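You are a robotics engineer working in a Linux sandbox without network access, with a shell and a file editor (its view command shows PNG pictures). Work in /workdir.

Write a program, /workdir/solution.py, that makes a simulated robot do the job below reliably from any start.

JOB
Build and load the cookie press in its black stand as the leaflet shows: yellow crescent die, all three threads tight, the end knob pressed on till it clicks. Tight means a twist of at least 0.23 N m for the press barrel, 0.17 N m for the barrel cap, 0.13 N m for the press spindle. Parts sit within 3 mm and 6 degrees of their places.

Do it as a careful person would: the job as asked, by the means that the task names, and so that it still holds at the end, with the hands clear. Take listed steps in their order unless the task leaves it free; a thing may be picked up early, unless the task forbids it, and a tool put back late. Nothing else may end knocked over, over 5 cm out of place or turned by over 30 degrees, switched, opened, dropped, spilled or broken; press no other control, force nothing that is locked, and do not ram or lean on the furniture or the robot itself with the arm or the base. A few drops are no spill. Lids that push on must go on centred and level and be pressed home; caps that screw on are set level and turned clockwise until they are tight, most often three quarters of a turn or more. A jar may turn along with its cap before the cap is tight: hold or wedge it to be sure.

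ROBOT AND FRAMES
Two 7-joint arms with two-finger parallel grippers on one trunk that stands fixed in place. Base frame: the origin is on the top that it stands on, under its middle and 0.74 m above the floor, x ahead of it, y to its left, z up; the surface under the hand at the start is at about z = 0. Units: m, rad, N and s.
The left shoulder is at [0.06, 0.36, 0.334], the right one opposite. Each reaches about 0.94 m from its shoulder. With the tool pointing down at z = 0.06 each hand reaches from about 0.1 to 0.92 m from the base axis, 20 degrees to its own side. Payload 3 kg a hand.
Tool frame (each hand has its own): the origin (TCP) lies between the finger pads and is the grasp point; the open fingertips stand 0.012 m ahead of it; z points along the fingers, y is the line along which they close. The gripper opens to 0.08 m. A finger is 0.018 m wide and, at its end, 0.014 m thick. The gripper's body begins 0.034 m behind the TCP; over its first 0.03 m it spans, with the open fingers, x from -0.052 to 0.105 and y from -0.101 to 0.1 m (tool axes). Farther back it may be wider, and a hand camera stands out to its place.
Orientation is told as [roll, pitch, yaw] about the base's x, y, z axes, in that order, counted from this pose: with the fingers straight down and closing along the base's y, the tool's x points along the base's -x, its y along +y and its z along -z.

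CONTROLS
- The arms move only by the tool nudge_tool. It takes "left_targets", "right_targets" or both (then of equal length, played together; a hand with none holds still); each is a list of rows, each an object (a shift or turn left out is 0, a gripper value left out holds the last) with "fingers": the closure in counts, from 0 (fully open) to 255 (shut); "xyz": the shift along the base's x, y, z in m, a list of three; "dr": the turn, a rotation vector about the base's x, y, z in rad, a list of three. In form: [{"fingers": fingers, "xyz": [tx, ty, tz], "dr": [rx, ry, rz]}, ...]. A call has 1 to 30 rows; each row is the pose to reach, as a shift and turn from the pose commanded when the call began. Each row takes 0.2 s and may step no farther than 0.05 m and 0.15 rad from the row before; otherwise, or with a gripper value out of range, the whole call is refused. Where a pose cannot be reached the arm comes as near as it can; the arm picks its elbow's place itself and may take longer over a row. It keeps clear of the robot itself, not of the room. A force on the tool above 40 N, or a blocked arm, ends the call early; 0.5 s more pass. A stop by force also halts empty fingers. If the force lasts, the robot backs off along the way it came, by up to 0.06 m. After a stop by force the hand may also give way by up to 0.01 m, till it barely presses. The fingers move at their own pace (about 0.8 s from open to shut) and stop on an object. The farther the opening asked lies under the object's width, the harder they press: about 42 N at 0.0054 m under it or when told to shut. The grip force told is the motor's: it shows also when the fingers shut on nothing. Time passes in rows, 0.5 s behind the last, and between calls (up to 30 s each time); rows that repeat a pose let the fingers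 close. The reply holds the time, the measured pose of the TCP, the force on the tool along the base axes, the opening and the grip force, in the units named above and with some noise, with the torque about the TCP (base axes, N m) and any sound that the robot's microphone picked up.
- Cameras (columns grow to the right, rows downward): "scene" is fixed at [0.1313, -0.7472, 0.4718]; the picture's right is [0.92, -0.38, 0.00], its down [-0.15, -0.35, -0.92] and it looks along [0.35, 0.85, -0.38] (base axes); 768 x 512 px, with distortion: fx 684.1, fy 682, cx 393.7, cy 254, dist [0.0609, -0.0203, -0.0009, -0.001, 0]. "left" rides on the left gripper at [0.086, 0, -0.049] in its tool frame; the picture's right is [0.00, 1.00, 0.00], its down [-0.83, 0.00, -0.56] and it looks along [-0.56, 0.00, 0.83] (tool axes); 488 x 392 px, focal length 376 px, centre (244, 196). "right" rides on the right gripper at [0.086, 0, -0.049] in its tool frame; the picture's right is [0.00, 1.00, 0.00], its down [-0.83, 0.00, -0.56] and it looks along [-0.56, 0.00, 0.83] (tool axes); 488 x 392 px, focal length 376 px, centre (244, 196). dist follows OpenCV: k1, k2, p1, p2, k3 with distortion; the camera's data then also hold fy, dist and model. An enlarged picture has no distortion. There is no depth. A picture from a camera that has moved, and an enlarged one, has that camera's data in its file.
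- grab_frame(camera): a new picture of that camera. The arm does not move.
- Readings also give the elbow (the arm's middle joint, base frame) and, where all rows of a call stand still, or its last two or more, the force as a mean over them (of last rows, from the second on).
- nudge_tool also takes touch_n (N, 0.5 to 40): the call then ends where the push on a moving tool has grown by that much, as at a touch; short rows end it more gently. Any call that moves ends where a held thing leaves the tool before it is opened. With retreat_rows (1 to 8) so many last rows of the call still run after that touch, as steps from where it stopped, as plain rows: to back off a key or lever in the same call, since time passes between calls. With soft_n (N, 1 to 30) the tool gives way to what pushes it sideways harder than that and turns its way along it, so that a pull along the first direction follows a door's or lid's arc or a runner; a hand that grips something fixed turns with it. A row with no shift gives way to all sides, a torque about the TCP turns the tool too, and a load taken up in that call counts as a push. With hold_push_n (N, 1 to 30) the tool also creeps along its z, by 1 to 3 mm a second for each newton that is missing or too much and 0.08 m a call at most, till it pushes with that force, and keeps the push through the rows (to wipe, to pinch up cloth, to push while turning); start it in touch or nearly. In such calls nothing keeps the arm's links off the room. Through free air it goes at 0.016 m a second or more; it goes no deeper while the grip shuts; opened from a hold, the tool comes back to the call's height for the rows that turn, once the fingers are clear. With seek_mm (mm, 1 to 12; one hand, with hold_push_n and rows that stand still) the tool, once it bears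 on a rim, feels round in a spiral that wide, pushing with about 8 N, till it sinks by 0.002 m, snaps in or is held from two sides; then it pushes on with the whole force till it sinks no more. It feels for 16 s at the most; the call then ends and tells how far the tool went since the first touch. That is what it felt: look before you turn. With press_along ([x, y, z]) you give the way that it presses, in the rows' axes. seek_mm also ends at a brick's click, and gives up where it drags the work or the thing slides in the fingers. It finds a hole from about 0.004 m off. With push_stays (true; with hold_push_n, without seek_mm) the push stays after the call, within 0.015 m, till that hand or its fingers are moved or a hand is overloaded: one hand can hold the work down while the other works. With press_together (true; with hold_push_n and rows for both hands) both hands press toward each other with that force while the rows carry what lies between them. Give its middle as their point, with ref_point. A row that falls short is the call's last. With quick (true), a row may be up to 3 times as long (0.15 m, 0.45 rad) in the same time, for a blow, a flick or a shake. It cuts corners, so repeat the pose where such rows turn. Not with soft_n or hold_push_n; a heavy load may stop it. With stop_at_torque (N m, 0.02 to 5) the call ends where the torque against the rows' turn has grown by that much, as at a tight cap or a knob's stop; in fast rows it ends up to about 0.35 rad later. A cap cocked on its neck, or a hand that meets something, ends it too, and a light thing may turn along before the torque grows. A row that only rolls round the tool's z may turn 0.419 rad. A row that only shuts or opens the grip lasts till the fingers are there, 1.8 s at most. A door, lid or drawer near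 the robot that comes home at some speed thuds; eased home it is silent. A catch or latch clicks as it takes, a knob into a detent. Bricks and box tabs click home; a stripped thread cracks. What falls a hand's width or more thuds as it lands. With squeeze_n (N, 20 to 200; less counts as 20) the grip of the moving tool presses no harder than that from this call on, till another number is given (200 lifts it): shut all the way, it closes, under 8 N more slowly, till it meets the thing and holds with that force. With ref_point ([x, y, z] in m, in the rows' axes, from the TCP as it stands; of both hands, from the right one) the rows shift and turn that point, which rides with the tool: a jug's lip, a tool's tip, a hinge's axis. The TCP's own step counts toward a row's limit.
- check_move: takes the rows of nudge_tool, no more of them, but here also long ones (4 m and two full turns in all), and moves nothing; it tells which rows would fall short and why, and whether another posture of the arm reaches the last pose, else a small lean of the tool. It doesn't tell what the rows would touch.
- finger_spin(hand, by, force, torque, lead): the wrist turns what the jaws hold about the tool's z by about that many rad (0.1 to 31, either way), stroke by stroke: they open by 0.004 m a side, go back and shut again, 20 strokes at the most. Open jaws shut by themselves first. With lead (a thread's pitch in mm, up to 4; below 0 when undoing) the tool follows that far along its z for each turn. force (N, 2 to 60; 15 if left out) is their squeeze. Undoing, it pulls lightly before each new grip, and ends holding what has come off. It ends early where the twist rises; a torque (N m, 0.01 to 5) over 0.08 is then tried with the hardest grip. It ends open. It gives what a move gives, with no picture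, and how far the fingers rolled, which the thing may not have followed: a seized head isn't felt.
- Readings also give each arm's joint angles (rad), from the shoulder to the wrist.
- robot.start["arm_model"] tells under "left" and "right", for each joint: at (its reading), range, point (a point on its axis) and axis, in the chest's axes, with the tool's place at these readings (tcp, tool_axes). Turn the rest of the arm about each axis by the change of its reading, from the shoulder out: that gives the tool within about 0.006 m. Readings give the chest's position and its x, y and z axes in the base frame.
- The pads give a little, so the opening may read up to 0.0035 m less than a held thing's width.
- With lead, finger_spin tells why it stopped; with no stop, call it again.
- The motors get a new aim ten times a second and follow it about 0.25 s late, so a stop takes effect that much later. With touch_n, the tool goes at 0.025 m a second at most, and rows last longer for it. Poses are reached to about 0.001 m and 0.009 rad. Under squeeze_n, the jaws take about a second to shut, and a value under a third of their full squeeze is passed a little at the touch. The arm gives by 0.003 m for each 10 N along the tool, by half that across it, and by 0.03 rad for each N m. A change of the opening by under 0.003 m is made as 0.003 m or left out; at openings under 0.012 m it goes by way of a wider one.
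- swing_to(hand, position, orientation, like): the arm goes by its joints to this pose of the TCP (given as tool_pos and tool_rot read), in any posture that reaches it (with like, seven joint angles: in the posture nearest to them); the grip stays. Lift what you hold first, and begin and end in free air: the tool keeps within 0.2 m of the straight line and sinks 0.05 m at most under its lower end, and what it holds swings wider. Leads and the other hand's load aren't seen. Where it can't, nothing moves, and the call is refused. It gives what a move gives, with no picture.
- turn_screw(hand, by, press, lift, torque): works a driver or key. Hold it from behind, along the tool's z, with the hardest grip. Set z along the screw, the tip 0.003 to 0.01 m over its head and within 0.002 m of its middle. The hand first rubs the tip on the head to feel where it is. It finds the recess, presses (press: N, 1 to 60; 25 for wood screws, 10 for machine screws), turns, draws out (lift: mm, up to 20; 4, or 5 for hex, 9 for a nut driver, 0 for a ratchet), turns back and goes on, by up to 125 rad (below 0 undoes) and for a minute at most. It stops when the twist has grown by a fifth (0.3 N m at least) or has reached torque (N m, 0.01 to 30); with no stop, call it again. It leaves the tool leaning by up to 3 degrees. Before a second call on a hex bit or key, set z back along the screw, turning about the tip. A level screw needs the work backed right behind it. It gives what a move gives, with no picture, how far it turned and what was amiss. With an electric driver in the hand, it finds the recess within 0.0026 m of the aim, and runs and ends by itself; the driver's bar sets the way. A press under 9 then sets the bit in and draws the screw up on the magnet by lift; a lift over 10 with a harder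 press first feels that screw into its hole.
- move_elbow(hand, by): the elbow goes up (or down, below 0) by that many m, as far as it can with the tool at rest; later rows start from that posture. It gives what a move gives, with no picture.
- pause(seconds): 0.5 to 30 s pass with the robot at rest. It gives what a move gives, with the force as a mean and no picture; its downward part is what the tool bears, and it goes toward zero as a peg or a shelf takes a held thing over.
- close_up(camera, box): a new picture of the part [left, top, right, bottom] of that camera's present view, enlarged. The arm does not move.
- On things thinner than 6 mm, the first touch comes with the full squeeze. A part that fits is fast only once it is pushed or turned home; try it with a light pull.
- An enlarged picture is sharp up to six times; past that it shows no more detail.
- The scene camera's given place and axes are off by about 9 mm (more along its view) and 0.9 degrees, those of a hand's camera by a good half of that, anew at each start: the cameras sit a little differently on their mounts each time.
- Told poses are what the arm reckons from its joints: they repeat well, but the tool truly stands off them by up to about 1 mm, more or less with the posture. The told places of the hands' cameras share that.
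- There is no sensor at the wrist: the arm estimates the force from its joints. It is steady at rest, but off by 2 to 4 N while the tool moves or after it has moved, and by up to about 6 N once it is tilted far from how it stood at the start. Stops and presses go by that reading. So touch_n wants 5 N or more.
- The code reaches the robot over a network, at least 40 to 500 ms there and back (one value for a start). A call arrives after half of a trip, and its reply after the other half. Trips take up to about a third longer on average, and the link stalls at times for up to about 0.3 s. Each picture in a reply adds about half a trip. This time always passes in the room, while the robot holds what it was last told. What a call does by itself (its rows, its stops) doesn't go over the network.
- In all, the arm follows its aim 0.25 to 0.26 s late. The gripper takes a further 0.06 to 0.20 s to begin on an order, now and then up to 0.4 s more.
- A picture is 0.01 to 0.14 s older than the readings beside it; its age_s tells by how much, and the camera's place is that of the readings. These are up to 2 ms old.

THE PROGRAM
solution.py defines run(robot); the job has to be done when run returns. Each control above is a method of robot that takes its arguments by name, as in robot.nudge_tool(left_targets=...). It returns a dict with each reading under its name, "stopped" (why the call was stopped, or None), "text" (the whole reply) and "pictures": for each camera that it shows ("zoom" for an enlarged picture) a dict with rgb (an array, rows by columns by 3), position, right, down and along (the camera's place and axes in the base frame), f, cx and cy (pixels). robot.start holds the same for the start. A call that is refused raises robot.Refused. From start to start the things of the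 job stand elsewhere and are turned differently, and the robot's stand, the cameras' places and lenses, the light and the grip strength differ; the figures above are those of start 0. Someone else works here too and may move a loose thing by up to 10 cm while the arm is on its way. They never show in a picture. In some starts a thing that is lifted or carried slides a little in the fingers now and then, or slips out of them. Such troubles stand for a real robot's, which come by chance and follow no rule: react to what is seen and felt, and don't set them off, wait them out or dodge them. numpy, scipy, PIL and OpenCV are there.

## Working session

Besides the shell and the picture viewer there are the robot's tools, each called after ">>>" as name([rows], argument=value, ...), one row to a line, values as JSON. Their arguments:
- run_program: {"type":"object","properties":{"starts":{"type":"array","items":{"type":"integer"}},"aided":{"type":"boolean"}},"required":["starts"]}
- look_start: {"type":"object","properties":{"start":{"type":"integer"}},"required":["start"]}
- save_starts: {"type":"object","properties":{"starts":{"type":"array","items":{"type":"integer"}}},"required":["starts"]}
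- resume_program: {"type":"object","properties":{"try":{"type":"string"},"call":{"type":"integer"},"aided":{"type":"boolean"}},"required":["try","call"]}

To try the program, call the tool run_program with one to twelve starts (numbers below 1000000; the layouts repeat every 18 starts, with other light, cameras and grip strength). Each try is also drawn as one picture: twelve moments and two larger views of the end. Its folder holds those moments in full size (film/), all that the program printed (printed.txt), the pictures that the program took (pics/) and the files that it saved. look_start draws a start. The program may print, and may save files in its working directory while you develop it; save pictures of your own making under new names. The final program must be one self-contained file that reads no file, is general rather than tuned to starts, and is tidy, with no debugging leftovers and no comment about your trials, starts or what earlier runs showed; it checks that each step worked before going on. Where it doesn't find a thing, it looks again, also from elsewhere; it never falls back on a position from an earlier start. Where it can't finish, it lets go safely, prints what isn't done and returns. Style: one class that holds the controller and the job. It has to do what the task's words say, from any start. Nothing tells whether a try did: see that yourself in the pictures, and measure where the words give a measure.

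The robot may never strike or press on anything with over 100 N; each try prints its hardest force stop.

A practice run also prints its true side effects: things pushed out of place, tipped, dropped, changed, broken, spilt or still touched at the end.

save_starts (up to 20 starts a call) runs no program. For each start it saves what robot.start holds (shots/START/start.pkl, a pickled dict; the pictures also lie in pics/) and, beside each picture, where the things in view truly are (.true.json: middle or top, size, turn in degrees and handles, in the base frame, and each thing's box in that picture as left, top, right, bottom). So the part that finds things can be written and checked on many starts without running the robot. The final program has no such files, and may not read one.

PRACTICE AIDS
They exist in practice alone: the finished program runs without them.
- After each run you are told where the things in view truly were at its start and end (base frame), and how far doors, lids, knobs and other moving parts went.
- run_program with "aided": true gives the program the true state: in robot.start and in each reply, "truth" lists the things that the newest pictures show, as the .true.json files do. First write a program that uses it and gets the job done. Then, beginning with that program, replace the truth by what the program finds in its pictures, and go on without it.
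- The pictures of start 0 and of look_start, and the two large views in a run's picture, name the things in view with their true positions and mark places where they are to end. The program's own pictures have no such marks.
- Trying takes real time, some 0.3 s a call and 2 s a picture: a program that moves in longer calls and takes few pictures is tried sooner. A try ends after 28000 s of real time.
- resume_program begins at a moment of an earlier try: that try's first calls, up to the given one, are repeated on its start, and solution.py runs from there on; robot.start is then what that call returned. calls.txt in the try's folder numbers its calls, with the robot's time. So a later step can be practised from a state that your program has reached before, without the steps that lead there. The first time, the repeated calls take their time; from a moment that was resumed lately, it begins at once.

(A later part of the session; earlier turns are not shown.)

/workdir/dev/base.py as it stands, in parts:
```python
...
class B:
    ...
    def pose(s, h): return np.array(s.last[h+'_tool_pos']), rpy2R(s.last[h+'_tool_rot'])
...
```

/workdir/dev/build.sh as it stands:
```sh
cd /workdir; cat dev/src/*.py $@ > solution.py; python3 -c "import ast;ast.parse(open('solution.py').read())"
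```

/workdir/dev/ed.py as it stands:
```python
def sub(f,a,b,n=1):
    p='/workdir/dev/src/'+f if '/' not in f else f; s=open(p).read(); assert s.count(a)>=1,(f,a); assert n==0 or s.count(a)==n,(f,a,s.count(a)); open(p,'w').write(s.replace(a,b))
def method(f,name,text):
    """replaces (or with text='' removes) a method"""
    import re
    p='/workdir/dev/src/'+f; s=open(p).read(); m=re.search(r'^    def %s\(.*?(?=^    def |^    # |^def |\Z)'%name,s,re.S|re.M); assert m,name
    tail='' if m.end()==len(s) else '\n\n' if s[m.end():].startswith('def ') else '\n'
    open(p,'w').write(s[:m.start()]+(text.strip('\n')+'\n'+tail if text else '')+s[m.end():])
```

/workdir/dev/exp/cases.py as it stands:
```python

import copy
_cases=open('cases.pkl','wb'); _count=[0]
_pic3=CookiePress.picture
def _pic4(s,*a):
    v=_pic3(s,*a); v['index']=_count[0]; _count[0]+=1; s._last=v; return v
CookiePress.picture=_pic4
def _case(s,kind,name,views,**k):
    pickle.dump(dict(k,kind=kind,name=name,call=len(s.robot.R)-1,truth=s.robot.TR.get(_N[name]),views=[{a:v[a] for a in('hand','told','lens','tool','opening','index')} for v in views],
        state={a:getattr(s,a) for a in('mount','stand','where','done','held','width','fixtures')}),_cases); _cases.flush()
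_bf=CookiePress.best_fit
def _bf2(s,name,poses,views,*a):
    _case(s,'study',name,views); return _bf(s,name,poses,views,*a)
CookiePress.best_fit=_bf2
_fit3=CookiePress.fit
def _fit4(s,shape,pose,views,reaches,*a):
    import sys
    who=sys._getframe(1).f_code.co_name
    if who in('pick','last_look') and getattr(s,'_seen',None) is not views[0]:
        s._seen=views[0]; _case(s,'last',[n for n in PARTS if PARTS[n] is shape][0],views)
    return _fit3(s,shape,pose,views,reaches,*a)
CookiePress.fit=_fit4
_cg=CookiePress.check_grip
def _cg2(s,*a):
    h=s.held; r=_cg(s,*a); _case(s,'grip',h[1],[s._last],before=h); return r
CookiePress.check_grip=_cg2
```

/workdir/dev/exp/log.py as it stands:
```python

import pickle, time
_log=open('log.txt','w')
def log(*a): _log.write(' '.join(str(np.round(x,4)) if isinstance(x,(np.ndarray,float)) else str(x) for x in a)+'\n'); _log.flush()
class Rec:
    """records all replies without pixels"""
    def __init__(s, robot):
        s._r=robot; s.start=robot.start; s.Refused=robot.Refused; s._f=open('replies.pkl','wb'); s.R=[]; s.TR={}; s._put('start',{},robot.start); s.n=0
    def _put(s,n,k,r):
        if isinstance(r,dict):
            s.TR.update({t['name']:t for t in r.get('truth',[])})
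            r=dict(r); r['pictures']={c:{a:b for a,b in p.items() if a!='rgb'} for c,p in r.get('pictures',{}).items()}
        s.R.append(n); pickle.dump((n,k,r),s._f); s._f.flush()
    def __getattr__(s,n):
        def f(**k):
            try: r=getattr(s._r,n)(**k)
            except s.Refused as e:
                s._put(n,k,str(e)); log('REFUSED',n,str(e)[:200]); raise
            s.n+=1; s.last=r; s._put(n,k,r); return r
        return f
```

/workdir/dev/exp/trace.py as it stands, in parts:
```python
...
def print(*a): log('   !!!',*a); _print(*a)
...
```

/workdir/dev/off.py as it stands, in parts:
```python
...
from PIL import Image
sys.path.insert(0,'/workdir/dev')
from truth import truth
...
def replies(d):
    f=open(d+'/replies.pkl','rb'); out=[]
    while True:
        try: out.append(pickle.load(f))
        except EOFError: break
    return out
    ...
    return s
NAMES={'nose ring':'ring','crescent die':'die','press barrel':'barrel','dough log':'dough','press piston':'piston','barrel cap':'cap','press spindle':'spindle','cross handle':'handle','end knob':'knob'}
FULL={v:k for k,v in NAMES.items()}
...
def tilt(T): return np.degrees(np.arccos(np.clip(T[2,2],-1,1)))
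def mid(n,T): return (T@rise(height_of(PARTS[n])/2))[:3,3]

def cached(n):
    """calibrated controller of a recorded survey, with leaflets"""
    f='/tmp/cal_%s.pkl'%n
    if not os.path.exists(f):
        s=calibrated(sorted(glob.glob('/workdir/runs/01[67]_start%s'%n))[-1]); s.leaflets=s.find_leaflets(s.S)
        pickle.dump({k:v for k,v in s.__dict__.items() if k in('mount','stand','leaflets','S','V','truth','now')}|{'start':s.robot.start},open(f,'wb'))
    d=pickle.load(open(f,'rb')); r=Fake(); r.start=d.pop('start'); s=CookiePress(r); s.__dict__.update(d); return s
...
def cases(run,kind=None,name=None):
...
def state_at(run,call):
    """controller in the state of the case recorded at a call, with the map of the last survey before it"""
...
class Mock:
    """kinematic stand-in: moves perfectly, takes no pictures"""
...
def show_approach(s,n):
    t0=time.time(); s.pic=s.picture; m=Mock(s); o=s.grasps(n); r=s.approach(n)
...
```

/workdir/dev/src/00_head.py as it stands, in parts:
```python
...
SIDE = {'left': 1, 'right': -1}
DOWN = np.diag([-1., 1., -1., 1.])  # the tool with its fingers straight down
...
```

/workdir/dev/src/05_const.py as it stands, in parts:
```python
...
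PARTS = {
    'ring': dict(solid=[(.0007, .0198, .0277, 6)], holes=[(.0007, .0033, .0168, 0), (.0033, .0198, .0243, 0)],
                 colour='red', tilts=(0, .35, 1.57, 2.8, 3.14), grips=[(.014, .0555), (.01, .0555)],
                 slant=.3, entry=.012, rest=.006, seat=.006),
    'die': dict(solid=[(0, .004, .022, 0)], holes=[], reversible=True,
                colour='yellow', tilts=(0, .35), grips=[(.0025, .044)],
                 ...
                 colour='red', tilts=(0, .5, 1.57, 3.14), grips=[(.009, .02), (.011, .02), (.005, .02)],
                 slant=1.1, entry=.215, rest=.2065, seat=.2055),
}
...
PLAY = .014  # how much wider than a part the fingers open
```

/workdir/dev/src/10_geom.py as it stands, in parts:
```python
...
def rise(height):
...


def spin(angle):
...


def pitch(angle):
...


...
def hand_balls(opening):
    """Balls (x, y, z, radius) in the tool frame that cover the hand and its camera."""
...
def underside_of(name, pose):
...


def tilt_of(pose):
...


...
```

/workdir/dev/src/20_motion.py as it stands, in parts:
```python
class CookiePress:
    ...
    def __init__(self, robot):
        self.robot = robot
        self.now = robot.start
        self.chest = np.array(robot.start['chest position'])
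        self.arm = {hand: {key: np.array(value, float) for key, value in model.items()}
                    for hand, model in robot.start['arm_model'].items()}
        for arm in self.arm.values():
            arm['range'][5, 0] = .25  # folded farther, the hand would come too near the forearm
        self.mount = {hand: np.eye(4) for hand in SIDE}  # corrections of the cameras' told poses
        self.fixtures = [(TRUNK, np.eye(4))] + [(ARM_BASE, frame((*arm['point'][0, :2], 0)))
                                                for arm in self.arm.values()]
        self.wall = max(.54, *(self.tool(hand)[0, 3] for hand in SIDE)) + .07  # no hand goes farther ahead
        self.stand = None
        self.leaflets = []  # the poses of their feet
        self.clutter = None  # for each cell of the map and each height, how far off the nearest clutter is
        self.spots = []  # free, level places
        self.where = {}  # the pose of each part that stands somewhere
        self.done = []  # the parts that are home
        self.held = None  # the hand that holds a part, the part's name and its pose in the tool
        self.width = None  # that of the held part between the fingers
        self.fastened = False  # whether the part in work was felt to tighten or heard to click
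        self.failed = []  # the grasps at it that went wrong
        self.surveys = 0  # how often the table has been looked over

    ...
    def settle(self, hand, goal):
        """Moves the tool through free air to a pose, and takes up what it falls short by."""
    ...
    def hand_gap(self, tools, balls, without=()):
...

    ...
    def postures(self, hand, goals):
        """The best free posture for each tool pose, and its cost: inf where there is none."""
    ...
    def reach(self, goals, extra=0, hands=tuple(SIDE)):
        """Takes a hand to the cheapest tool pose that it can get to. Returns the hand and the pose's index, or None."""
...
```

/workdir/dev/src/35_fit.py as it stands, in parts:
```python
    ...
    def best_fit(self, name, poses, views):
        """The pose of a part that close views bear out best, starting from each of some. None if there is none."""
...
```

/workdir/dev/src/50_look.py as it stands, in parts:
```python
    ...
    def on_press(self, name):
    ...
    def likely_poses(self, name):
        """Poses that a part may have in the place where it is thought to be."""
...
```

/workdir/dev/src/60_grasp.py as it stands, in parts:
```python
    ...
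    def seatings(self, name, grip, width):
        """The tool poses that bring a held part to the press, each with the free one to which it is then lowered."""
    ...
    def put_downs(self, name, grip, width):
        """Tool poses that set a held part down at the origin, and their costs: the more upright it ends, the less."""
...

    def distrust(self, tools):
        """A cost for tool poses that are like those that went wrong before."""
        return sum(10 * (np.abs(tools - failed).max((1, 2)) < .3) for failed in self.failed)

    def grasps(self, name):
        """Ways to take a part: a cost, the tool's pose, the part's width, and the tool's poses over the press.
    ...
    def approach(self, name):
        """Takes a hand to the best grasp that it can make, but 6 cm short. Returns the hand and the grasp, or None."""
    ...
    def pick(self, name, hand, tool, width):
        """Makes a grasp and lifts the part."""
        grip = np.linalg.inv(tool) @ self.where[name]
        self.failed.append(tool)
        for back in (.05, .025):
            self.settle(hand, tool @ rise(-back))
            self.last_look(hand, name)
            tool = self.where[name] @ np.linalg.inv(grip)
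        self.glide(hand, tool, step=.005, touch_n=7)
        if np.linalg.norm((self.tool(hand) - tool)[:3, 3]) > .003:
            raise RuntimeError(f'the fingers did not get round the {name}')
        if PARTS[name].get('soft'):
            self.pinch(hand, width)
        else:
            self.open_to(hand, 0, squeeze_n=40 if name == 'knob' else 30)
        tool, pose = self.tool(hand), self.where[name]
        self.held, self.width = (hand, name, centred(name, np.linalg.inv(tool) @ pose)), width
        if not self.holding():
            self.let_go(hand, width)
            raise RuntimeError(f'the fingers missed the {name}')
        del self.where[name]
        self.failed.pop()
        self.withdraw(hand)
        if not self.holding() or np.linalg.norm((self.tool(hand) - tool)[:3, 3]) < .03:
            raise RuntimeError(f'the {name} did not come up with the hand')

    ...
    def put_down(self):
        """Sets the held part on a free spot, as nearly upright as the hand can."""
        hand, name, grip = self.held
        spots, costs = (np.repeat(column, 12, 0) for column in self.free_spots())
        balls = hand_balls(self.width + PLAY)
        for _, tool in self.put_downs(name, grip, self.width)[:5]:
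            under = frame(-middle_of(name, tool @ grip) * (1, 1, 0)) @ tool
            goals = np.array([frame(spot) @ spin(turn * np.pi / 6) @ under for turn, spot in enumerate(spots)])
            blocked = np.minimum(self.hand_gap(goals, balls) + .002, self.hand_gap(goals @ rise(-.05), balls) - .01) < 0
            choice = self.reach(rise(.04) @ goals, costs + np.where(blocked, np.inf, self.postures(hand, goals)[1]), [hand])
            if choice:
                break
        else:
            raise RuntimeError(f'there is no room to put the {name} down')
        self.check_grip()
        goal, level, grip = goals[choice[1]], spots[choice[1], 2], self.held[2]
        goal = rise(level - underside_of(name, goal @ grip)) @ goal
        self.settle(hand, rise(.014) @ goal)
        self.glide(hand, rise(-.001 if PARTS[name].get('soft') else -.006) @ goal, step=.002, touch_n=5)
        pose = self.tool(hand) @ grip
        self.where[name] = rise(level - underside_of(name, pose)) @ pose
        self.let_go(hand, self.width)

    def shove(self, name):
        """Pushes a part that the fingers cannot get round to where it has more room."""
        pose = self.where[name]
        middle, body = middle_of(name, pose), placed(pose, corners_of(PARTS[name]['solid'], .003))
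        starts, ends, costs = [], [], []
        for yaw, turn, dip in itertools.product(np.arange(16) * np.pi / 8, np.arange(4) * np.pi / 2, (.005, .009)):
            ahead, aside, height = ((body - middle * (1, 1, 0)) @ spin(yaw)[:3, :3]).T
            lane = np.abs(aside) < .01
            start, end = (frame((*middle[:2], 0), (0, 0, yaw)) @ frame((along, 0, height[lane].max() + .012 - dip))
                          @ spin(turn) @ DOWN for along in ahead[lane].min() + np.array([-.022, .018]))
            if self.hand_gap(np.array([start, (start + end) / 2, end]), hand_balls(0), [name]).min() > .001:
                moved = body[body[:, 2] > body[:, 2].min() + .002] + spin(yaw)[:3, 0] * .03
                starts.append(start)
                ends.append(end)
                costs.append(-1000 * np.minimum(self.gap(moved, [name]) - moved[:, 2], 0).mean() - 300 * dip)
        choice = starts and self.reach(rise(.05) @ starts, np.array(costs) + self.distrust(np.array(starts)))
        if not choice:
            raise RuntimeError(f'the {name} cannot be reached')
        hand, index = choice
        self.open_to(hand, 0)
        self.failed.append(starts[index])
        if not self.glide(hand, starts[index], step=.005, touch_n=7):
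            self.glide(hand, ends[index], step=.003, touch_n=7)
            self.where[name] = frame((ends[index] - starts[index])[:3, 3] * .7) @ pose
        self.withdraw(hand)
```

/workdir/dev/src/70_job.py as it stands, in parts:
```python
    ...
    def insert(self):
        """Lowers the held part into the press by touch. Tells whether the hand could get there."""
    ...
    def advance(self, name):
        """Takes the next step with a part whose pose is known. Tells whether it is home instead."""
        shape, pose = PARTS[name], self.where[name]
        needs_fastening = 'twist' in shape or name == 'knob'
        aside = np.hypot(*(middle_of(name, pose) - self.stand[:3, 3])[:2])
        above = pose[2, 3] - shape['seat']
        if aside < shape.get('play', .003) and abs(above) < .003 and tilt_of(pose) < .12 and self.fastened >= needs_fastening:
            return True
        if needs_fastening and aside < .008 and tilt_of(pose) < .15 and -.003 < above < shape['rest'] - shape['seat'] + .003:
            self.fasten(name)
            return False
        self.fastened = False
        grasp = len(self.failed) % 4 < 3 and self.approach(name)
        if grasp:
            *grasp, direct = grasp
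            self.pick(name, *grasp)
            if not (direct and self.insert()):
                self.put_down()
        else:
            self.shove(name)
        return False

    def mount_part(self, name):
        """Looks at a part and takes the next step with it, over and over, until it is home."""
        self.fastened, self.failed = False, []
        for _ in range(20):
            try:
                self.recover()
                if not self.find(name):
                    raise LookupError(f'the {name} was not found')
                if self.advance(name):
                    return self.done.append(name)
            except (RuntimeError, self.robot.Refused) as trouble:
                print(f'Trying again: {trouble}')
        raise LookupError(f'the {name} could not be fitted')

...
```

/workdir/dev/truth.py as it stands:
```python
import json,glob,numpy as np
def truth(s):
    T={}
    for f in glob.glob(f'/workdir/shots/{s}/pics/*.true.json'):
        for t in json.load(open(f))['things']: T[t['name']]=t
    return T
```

```bash
cd /workdir; cat > /tmp/a.py <<'E'
import sys,time; sys.path.insert(0,'/workdir/dev')
from off import *
n='knob'; s,c=state_at('023_start11',561); pose=s.where[n]=s.best_fit(n,s.likely_poses(n),c['views']); print(mid(n,pose),tilt(pose),underside_of(n,pose),s.where['handle'][:3,3],tilt(s.where['handle']))
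for site,width in PARTS[n]['grips']:
  for depth in (.007,.0095):
    out=''
    for slant in np.radians([40,50,60,70,80,90]):
        tools=np.array([pose@spin(np.arctan2(pose[2,1],pose[2,0])+y) for y in (0,np.pi)])@rise(site)@pitch(slant)@DOWN@rise(-depth)
        T=tools[np.argmax(tools[:,2,3])]; b=hand_balls(width+PLAY); g=np.linalg.inv(T)@pose
        PARTS[n]['slant']=1.6
        ov=[o for o,_ in s.seatings(n,g,width)]
        out+=' | %d: gap %.1f overs %d %s d%.0f'%(np.degrees(slant),1e3*s.hand_gap(T,b,[n]),len(ov),np.round([s.postures(h,ov)[1].min() for h in SIDE]) if ov else '',s.put_downs(n,g,width)[0][0])
    print(site,depth,out)
E
python3 /tmp/a.py
```

```text
[ 0.3081 -0.1567  0.0177] 87.39261230118592 0.007457290841154974 [0.2796 0.0294 0.1903] 0.17399416512606233
0.009 0.007  | 40: gap -31.8 overs 12 [1. 1.] d1 | 50: gap -12.1 overs 12 [1. 1.] d2 | 59: gap -3.9 overs 11 [1. 2.] d2 | 70: gap 2.2 overs 11 [1. 2.] d4 | 80: gap 3.6 overs 9 [1. 2.] d5 | 90: gap 4.3 overs 5 [2. 2.] d20
0.009 0.0095  | 40: gap -30.1 overs 12 [1. 1.] d1 | 50: gap -10.1 overs 12 [1. 1.] d1 | 59: gap -3.7 overs 11 [1. 2.] d2 | 70: gap 4.4 overs 11 [1. 2.] d4 | 80: gap 6.1 overs 11 [1. 2.] d5 | 90: gap 6.8 overs 9 [1. 2.] d20
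0.011 0.007  | 40: gap -31.7 overs 12 [1. 1.] d1 | 50: gap -12.0 overs 12 [1. 1.] d1 | 59: gap -3.8 overs 11 [1. 2.] d2 | 70: gap 2.3 overs 11 [1. 2.] d4 | 80: gap 3.7 overs 9 [1. 2.] d5 | 90: gap 4.4 overs 5 [2. 2.] d20
0.011 0.0095  | 40: gap -30.0 overs 12 [1. 1.] d1 | 50: gap -10.0 overs 12 [1. 1.] d1 | 59: gap -3.6 overs 11 [1. 2.] d2 | 70: gap 2.5 overs 11 [1. 2.] d4 | 80: gap 6.2 overs 11 [1. 2.] d5 | 90: gap 6.9 overs 9 [1. 2.] d20
0.005 0.007  | 40: gap -31.9 overs 8 [1. 1.] d3 | 50: gap -12.3 overs 10 [1. 1.] d3 | 59: gap -3.9 overs 9 [1. 2.] d5 | 70: gap 2.1 overs 9 [1. 2.] d5 | 80: gap 3.4 overs 6 [1. 2.] d5 | 90: gap 4.1 overs 0  d20
0.005 0.0095  | 40: gap -30.2 overs 7 [1. 1.] d2 | 50: gap -10.3 overs 7 [1. 1.] d3 | 59: gap -3.8 overs 9 [1. 2.] d3 | 70: gap 4.5 overs 9 [1. 2.] d4 | 80: gap 5.9 overs 7 [1. 2.] d5 | 90: gap 6.6 overs 0  d20
```

```bash
cd /workdir; cat > dev/track.py <<'E'
"""track.py NAME RUNS: true places of a part near the press, relative to the ring"""
import sys; sys.path.insert(0,'/workdir/dev')
from off import *
for run in sys.argv[2:]:
    R=replies('/workdir/runs/'+run); out=''; last=None; ring=None
    for i,(n,k,r) in enumerate(R):
        if isinstance(r,str): continue
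        T={t['name']:t for t in r.get('truth',[])}
        if 'nose ring' in T: ring=T['nose ring']['centre']
        t=T.get(FULL[sys.argv[1]])
        if t and ring and np.hypot(*(np.array(t['centre'])-ring)[:2])<.02:
            x=(*np.round((np.array(t['centre'])-ring)[:2]*1e3).astype(int),round(t['centre'][2]*1e3),t['tilt'])
            if x!=last: out+=' %d:(%d %d z%d t%d)'%(i,*x)
            last=x
    print(run,ring,out)
E
python3 dev/track.py dough 018_start2 018_start7 023_start10 023_start11 010_start3; grep -A3 "check_grip" runs/023_start1[01]/log.txt | grep -B1 -A2 "0.1[56].*true" | cut -c1-200 | head -5; for r in 018_start2 018_start7 023_start10 023_start11; do grep -B8 "study dough" runs/$r/log.txt | tail -9 | grep -E "check_grip|glide|approach" | cut -c1-170; done
```

```text
018_start2 [0.33, 0.08, 0.016]  294:(-1 0 z164 t0) 295:(0 0 z147 t0) 296:(-1 1 z146 t0) 297:(0 1 z147 t0) 300:(1 0 z145 t7) 301:(3 0 z146 t7) 302:(1 1 z145 t7) 303:(1 0 z105 t4) 305:(1 3 z39 t0) 396:(-2 0 z39 t0) 398:(0 1 z39 t0)
018_start7 [0.33, -0.02, 0.016]  265:(0 0 z165 t180) 266:(0 0 z146 t180) 268:(0 0 z147 t180) 271:(2 1 z144 t173) 272:(2 1 z145 t173) 273:(1 0 z145 t173) 274:(0 0 z104 t174) 276:(2 0 z39 t180) 421:(3 1 z39 t180) 461:(2 1 z39 t180) 463:(2 0 z39 t180)
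023_start10 [0.23, 0.03, 0.016]  278:(-1 0 z164 t0) 279:(0 1 z146 t0) 284:(0 0 z139 t0) 285:(0 1 z140 t0) 286:(-1 0 z140 t0) 287:(-1 0 z104 t0) 291:(-1 0 z39 t0) 371:(0 0 z39 t0) 373:(-1 0 z39 t0) 413:(0 0 z39 t0) 414:(0 1 z39 t0) 453:(0 0 z39 t0) 455:(1 0 z39 t0)
023_start11 [0.28, 0.031, 0.016]  302:(1 0 z165 t180) 303:(0 0 z145 t180) 304:(0 0 z146 t180) 309:(1 0 z140 t179) 310:(1 0 z104 t180) 314:(2 1 z39 t180) 380:(2 0 z39 t180) 382:(1 0 z39 t180) 383:(1 2 z39 t180) 422:(2 2 z39 t180) 424:(1 2 z39 t180) 425:(2 2 z39 t180) 739:(1 3 z40 t178) 740:(1 3 z39 t180) 757:(1 2 z39 t180) 759:(2 3 z39 t179) 760:(2 2 z39 t180)
--
runs/023_start10/log.txt: 208  343 check_grip [-58.7 0.0 18.6 | 56.3 -0.1 99.7] mid [ 0.1636 -0.1719  0.0987] true [0.163, -0.172, 0.099] t10 y-82.0 share 0.39 
runs/023_start10/log.txt- 210  347 glide right goal [0.1665 -0.1676 0.0673 t70.0 y-120.0] at [0.1665 -0.1680 0.0732 t70.3 y-120.6] touch F[0.1, -0.4, -0.6] 
runs/023_start10/log.txt- 212  351 put_down done 
runs/023_start10/log.txt- 221  369 study barrel mid [ 0.1676 -0.1663  0.054 ] t0.0 y-73.4 true [0.168, -0.166, 0.056] t0 y-82.0 share 0.37 
 280  488 approach right tool [0.2995 0.3313 0.0516 t0.0 y31.4] grip [0.0 0.0 44.0 | 0.0 0.0 -120.0] direct True 
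 289  496 glide right goal [0.2996 0.3311 0.0515 t0.1 y31.4] at [0.2992 0.3302 0.0510 t0.1 y31.3]  F[-1.5, -1.8, 2.7] 
 299  508 check_grip [-5.3 -0.2 48.1 | 7.4 0.1 -119.8] mid [0.3272 0.0813 0.1411] true [0.33, 0.081, 0.147] t0 y62.0 share 0.40 
 303  517 glide right goal [0.3286 0.0805 0.1226 t7.4 y-0.0] at [0.3289 0.0800 0.1220 t7.2 y0.2]  F[-1.1, -1.7, 1.2] 
 248  428 approach right tool [0.3406 0.1939 0.0519 t0.0 y17.6] grip [0.0 0.0 44.0 | 0.0 0.0 30.0] direct True 
 260  437 glide right goal [0.3405 0.1937 0.0518 t0.0 y17.6] at [0.3407 0.1935 0.0521 t0.2 y17.6]  F[1.4, 1.8, 1.0] 
 270  448 check_grip [-5.6 -0.2 48.4 | 6.6 0.2 30.2] mid [ 0.327  -0.0197  0.1417] true [0.33, -0.02, 0.147] t180 y-31.0 share 0.33 
 274  456 glide right goal [0.3298 -0.0200 0.1226 t6.6 y-0.0] at [0.3294 -0.0200 0.1220 t6.6 y-0.1]  F[0.5, 0.9, 1.6] 
 260  521 approach right tool [0.2390 0.2781 0.0522 t10.0 y-15.0] grip [6.4 0.0 43.4 | -9.9 0.0 164.8] direct True 
 283  548 check_grip [6.1 0.0 43.4 | -9.9 -0.0 164.4] mid [0.2301 0.0307 0.1459] true [0.23, 0.031, 0.146] t0 y172.0 share 0.58 
 287  555 glide right goal [0.2309 0.0314 0.1229 t10.0 y44.7] at [0.2306 0.0314 0.1221 t10.1 y44.6]  F[-1.3, 0.2, 0.1] 
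 269  512 check_grip [-26.5 -0.1 16.0 | 53.8 -0.0 95.3] mid [0.2924 0.3081 0.0756] true [0.292, 0.308, 0.077] t170 y-3.0 share 0.80 
 272  516 glide right goal [0.2945 0.3037 0.0400 t59.8 y120.0] at [0.2947 0.3037 0.0407 t59.7 y119.6]  F[0.9, 1.0, 0.2] 
 281  534 approach right tool [0.2968 0.3011 0.0519 t0.0 y45.0] grip [0.0 0.0 44.0 | 0.0 0.0 30.0] direct True 
 308  566 check_grip [-1.0 0.0 43.8 | 0.4 -0.0 30.2] mid [0.2794 0.03   0.1459] true [0.28, 0.03, 0.146] t180 y-21.0 share 0.72 
 310  572 glide right goal [0.2806 0.0303 0.1216 t0.4 y30.2] at [0.2811 0.0305 0.1215 t0.2 y30.1]  F[0.3, 0.6, 3.5] Traceback (most recent call last):
  File "/workdir/dev/track.py", line 5, in <module>
    R=replies('/workdir/runs/'+run); out=''; last=None; ring=None
  File "/workdir/dev/off.py", line 12, in replies
    f=open(d+'/replies.pkl','rb'); out=[]
FileNotFoundError: [Errno 2] No such file or directory: '/workdir/runs/010_start3/replies.pkl'
```

```bash
cd /workdir; cat > /tmp/e.py <<'E'
import sys; sys.path.insert(0,'/workdir/dev')
from ed import *
sub('05_const.py',"slant=1.1, entry=.215","slant=1.4, entry=.215")
sub('20_motion.py',"""        self.failed = []  # the grasps at it that went wrong
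""","""        self.tried = []  # the tool's poses as it took, pushed or put down that part
        self.misses = 0  # how many grasps in a row ran into something
""")
method('60_grasp.py','distrust','''
    def distrust(self, tools):
        """A cost for tool poses that are like those tried before with the same part."""
        return sum(10 * (np.abs(tools - tried).max((1, 2)) < .3) for tried in self.tried)
''')
sub('60_grasp.py',"""        grip = np.linalg.inv(tool) @ self.where[name]
        self.failed.append(tool)
""","""        grip = np.linalg.inv(tool) @ self.where[name]
        self.tried.append(tool)
""")
sub('60_grasp.py',"""            raise RuntimeError(f'the fingers did not get round the {name}')
""","""            self.misses += 1
            raise RuntimeError(f'the fingers did not get round the {name}')
""")
sub('60_grasp.py',"""        del self.where[name]
        self.failed.pop()
""","""        del self.where[name]
        self.tried.pop()
        self.misses = 0
""")
sub('60_grasp.py',"""            choice = self.reach(rise(.04) @ goals, costs + np.where(blocked, np.inf, self.postures(hand, goals)[1]), [hand])
""","""            extra = costs + self.distrust(goals) + np.where(blocked, np.inf, self.postures(hand, goals)[1])
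            choice = self.reach(rise(.04) @ goals, extra, [hand])
""")
sub('60_grasp.py',"""        self.settle(hand, rise(.014) @ goal)
""","""        self.tried.append(goal)
        self.settle(hand, rise(.014) @ goal)
""")
sub('60_grasp.py',"self.failed.append(starts[index])","self.tried.append(starts[index])")
sub('60_grasp.py',"""        pose = self.where[name]
        middle, body = middle_of""","""        pose, self.misses = self.where[name], 0
        middle, body = middle_of""")
sub('70_job.py',"""        grasp = len(self.failed) % 4 < 3 and self.approach(name)
""","""        loose = not self.on_press(name) and (name != 'spindle' or tilt_of(pose) > .5)
        grasp = not (loose and self.misses > 1) and self.approach(name)
""")
sub('70_job.py',"""        else:
            self.shove(name)
""","""        elif loose:
            self.shove(name)
        else:
            raise RuntimeError(f'the {name} cannot be taken')
""")
sub('70_job.py',"self.fastened, self.failed = False, []","self.fastened, self.tried, self.misses = False, [], 0")
E
python3 /tmp/e.py; grep -n "failed" dev/src/*; cat > /tmp/a.py <<'E'
import sys,time; sys.path.insert(0,'/workdir/dev')
from off import *
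for run,n,calls in (('023_start11','knob',(561,706)),):
    for call in calls:
        s,c=state_at(run,call); s.where[n]=s.best_fit(n,s.likely_poses(n),c['views']); print(call,end=' '); show_approach(s,n)
for c in list(cases('023_start5','study','ring'))[:1]+[c for c in cases('023_start11','study','knob') if c['call'] in (496,644)]+list(cases('023_start10','study','knob'))+list(cases('023_start10','study','handle'))[:6]:
    s=c['s']; n=c['name']; t0=time.time(); P=s.likely_poses(n); q=s.best_fit(n,P,c['views']); print(c['call'],n,len(P),None if q is None else (mid(n,q),tilt(q)),c['truth']['centre'],c['truth']['tilt'],'%.0fs'%(time.time()-t0))
E
python3 /tmp/a.py
```

```text
561 knob options 199 best 7.8 chosen 7.8 right tool [ 0.3066 -0.154   0.0244] tilt 17 slant 70 direct True gap 0.0022 5s
706 knob options 210 best 7.4 chosen 7.7 right tool [ 0.2424 -0.138   0.0243] tilt 21 slant 70 direct True gap 0.0019 15s
148 ring 73 (array([0.4072, 0.2529, 0.0175]), np.float64(14.223534631889184)) [0.407, 0.252, 0.018] 15 3s
496 knob 16 None [0.282, -0.11, 0.018] 88 0s
644 knob 16 None [0.295, -0.113, 0.018] 88 0s
755 knob 20 None [0.073, -0.161, 0.01] 88 1s
785 knob 20 None [0.073, -0.161, 0.01] 88 1s
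468 handle 61 (array([ 0.3054, -0.2932,  0.0119]), np.float64(27.6235775859589)) [0.305, -0.293, 0.012] 27 3s
479 handle 61 None [0.312, -0.3, 0.011] 19 3s
515 handle 61 (array([ 0.3115, -0.2994,  0.0105]), np.float64(19.23459725850276)) [0.312, -0.3, 0.011] 19 2s
532 handle 61 (array([ 0.3119, -0.2996,  0.011 ]), np.float64(19.090676014907384)) [0.312, -0.3, 0.011] 19 2s
546 handle 61 (array([ 0.312 , -0.2994,  0.0113]), np.float64(19.4659428602923)) [0.312, -0.3, 0.011] 19 2s
557 handle 61 None [0.328, -0.312, 0.007] 0 2s
```

```bash
cd /workdir; bash dev/build.sh dev/exp/log.py dev/exp/trace.py dev/exp/cases.py; python3 -m pyflakes solution.py 2>/dev/null | head
```

```text
(no output)
```

>>> run_program(starts=[1,5,10,4], aided=true)

```text
start 1: the program ran to its end; ended at 1430 s after 594 calls; force stops 0; side effects: roller nut1 tipped; roller nut1 was pushed out of place; roller top1 was pushed out of place; picture: runs/024_start1/film.png
truly, at the start (base frame, m): nose ring middle [0.37, 0.082, 0.018], turned -31.0 degrees; crescent die middle [0.245, 0.173, 0.018], turned -92.0 degrees; dough log middle [0.343, 0.176, 0.034], turned -114.0 degrees; press piston middle [0.222, -0.125, 0.025], turned 129.0 degrees; cross handle middle [0.266, -0.263, 0.015], turned -151.0 degrees; press barrel middle [0.38, 0.365, 0.025], turned -135.0 degrees; barrel cap middle [0.38, -0.113, 0.023], turned -38.0 degrees; press spindle middle [0.36, -0.31, 0.063], turned -90.0 degrees; end knob middle [0.453, -0.227, 0.009], turned -61.0 degrees; cookie press leaflet middle [0.582, -0.031, 0.133], turned -96.0 degrees; spindle board middle [0.32, -0.225, 0.019], turned -90.0 degrees; thumb nut middle [0.46, 0.37, 0.008], turned -90.0 degrees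; die board middle [0.29, 0.172, 0.008], turned -92.0 degrees; flower die middle [0.242, 0.088, 0.018], turned -92.0 degrees; upper bearing block middle [0.393, 0.405, 0.019], turned -90.0 degrees; star die middle [0.248, 0.258, 0.018], turned -92.0 degrees
truly, at the end (base frame, m): nose ring middle [0.33, -0.02, 0.016], turned -31.0 degrees; dough log middle [0.331, -0.019, 0.039], turned -140.0 degrees; press piston middle [0.33, -0.021, 0.085], turned 99.0 degrees; cross handle middle [0.33, -0.021, 0.198], turned -104.0 degrees; press barrel middle [0.33, -0.02, 0.06], turned 84.0 degrees; barrel cap middle [0.33, -0.02, 0.112], turned -45.0 degrees; press spindle middle [0.33, -0.02, 0.16], turned -164.0 degrees; end knob middle [0.33, -0.02, 0.214], turned 164.0 degrees; plain roller middle [0.356, 0.929, 0.036], turned -90.0 degrees; handwheel roller middle [0.266, 0.92, 0.036], turned -90.0 degrees; roller rest middle [0.31, 0.935, 0.02], turned -90.0 degrees
Trying again: the fingers did not get round the barrel
Trying again: the fingers did not get round the barrel
Trying again: the knob did not go in
Trying again: the left hand did not get to its place: stopped in row 2 (left hand): the held thing left the tool; the commanded pose is now the measured one

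start 5: the program ran to its end; ended at 1582 s after 598 calls; force stops 0; side effects: none; picture: runs/024_start5/film.png
truly, at the start (base frame, m): nose ring middle [0.407, 0.252, 0.018], turned 94.0 degrees; crescent die middle [0.273, 0.298, 0.018], turned -88.0 degrees; dough log middle [0.335, 0.321, 0.034], turned -92.0 degrees; press piston middle [0.404, -0.034, 0.028], turned 12.0 degrees; cross handle middle [0.245, -0.171, 0.015], turned 146.0 degrees; press barrel middle [0.532, 0.319, 0.025], turned 155.0 degrees; barrel cap middle [0.274, -0.266, 0.02], turned -123.0 degrees; press spindle middle [0.36, -0.21, 0.063], turned -90.0 degrees; end knob middle [0.369, 0.014, 0.009], turned 150.0 degrees; cookie press leaflet middle [0.601, 0.072, 0.133], turned -82.0 degrees; thumb nut middle [0.46, 0.47, 0.008], turned -90.0 degrees; upper bearing block middle [0.393, 0.505, 0.019], turned -90.0 degrees; die board middle [0.318, 0.3, 0.008], turned -88.0 degrees; spindle board middle [0.32, -0.125, 0.019], turned -90.0 degrees; star die middle [0.269, 0.383, 0.018], turned -88.0 degrees; middle bearing block middle [0.325, 0.505, 0.021], turned -90.0 degrees
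truly, at the end (base frame, m): nose ring middle [0.33, 0.08, 0.016], turned 90.0 degrees; dough log middle [0.331, 0.081, 0.039], turned -88.0 degrees; press piston middle [0.331, 0.081, 0.085], turned 15.0 degrees; cross handle middle [0.33, 0.08, 0.198], turned 168.0 degrees; press barrel middle [0.33, 0.08, 0.06], turned 40.0 degrees; barrel cap middle [0.33, 0.08, 0.112], turned -59.0 degrees; press spindle middle [0.33, 0.08, 0.16], turned -132.0 degrees; end knob middle [0.33, 0.08, 0.214], turned 147.0 degrees; bridge bar middle [0.467, 0.77, 0.006], turned -90.0 degrees; plain roller middle [0.356, 1.029, 0.036], turned -90.0 degrees
Trying again: the right hand did not get to its place: stopped in row 2 (right hand): the held thing left the tool; the commanded pose is now the measured one
Trying again: there is no room to put the barrel down
Trying again: there is no room to put the barrel down
Trying again: the fingers did not get round the knob
Trying again: the knob is no longer where it was

start 10: the program ran to its end; ended at 1141 s after 471 calls; force stops 0; side effects: none; picture: runs/024_start10/film.png
truly, at the start (base frame, m): nose ring middle [0.293, 0.18, 0.018], turned -179.0 degrees; crescent die middle [0.179, 0.214, 0.018], turned -85.0 degrees; dough log middle [0.238, 0.277, 0.034], turned 112.0 degrees; press piston middle [0.245, -0.217, 0.028], turned 119.0 degrees; cross handle middle [0.305, -0.293, 0.012], turned 92.0 degrees; press barrel middle [0.303, 0.402, 0.025], turned 65.0 degrees; barrel cap middle [0.271, -0.075, 0.023], turned 110.0 degrees; press spindle middle [0.252, -0.268, 0.063], turned -87.0 degrees; end knob middle [0.073, -0.161, 0.01], turned 88.0 degrees; cookie press leaflet middle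 [0.454, 0.02, 0.133], turned -95.0 degrees; die board middle [0.224, 0.218, 0.008], turned -85.0 degrees; thumb nut middle [0.36, 0.42, 0.008], turned -90.0 degrees; flower die middle [0.187, 0.129, 0.018], turned -85.0 degrees; star die middle [0.172, 0.298, 0.018], turned -85.0 degrees; upper bearing block middle [0.294, 0.457, 0.019], turned -94.0 degrees; middle bearing block middle [0.225, 0.455, 0.021], turned -90.0 degrees
truly, at the end (base frame, m): nose ring middle [0.23, 0.03, 0.016], turned -149.0 degrees; crescent die middle [0.23, 0.03, 0.011], turned 103.0 degrees; dough log middle [0.232, 0.029, 0.039], turned 177.0 degrees; cross handle middle [0.23, 0.03, 0.198], turned 53.0 degrees; press barrel middle [0.23, 0.03, 0.06], turned -76.0 degrees; barrel cap middle [0.23, 0.03, 0.111], turned 103.0 degrees; press spindle middle [0.23, 0.03, 0.16], turned -127.0 degrees; end knob middle [0.23, 0.03, 0.215], turned 177.0 degrees; dough roller leaflet middle [0.534, 0.72, 0.133], turned -90.0 degrees; bridge bar middle [0.367, 0.72, 0.006], turned -90.0 degrees
Trying again: the right hand did not get to its place: it fell short

start 4: the program ran to its end; ended at 984 s after 415 calls; force stops 0; side effects: none; picture: runs/024_start4/film.png
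truly, at the start (base frame, m): nose ring middle [0.351, 0.094, 0.016], turned 77.0 degrees; crescent die middle [0.218, 0.185, 0.018], turned -94.0 degrees; dough log middle [0.331, 0.184, 0.034], turned 25.0 degrees; press piston middle [0.248, -0.338, 0.028], turned -58.0 degrees; cross handle middle [0.324, -0.219, 0.015], turned 132.0 degrees; press barrel middle [0.31, 0.295, 0.03], turned 25.0 degrees; barrel cap middle [0.368, -0.112, 0.02], turned 138.0 degrees; press spindle middle [0.31, -0.31, 0.063], turned -90.0 degrees; end knob middle [0.174, -0.141, 0.009], turned 10.0 degrees; cookie press leaflet middle [0.544, -0.086, 0.133], turned -93.0 degrees; thumb nut middle [0.41, 0.37, 0.008], turned -90.0 degrees; die board middle [0.263, 0.182, 0.008], turned -94.0 degrees; upper bearing block middle [0.343, 0.405, 0.019], turned -90.0 degrees; spindle board middle [0.27, -0.225, 0.019], turned -90.0 degrees; flower die middle [0.212, 0.1, 0.018], turned -94.0 degrees; star die middle [0.223, 0.27, 0.018], turned -94.0 degrees
truly, at the end (base frame, m): nose ring middle [0.28, -0.02, 0.016], turned -150.0 degrees; crescent die middle [0.28, -0.021, 0.011], turned -73.0 degrees; dough log middle [0.28, -0.02, 0.039], turned 30.0 degrees; cross handle middle [0.28, -0.02, 0.198], turned 146.0 degrees; press barrel middle [0.28, -0.02, 0.06], turned 57.0 degrees; barrel cap middle [0.28, -0.02, 0.111], turned 125.0 degrees; press spindle middle [0.28, -0.02, 0.16], turned -154.0 degrees; end knob middle [0.28, -0.02, 0.214], turned 12.0 degrees; dough roller leaflet middle [0.584, 0.67, 0.133], turned -90.0 degrees
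```

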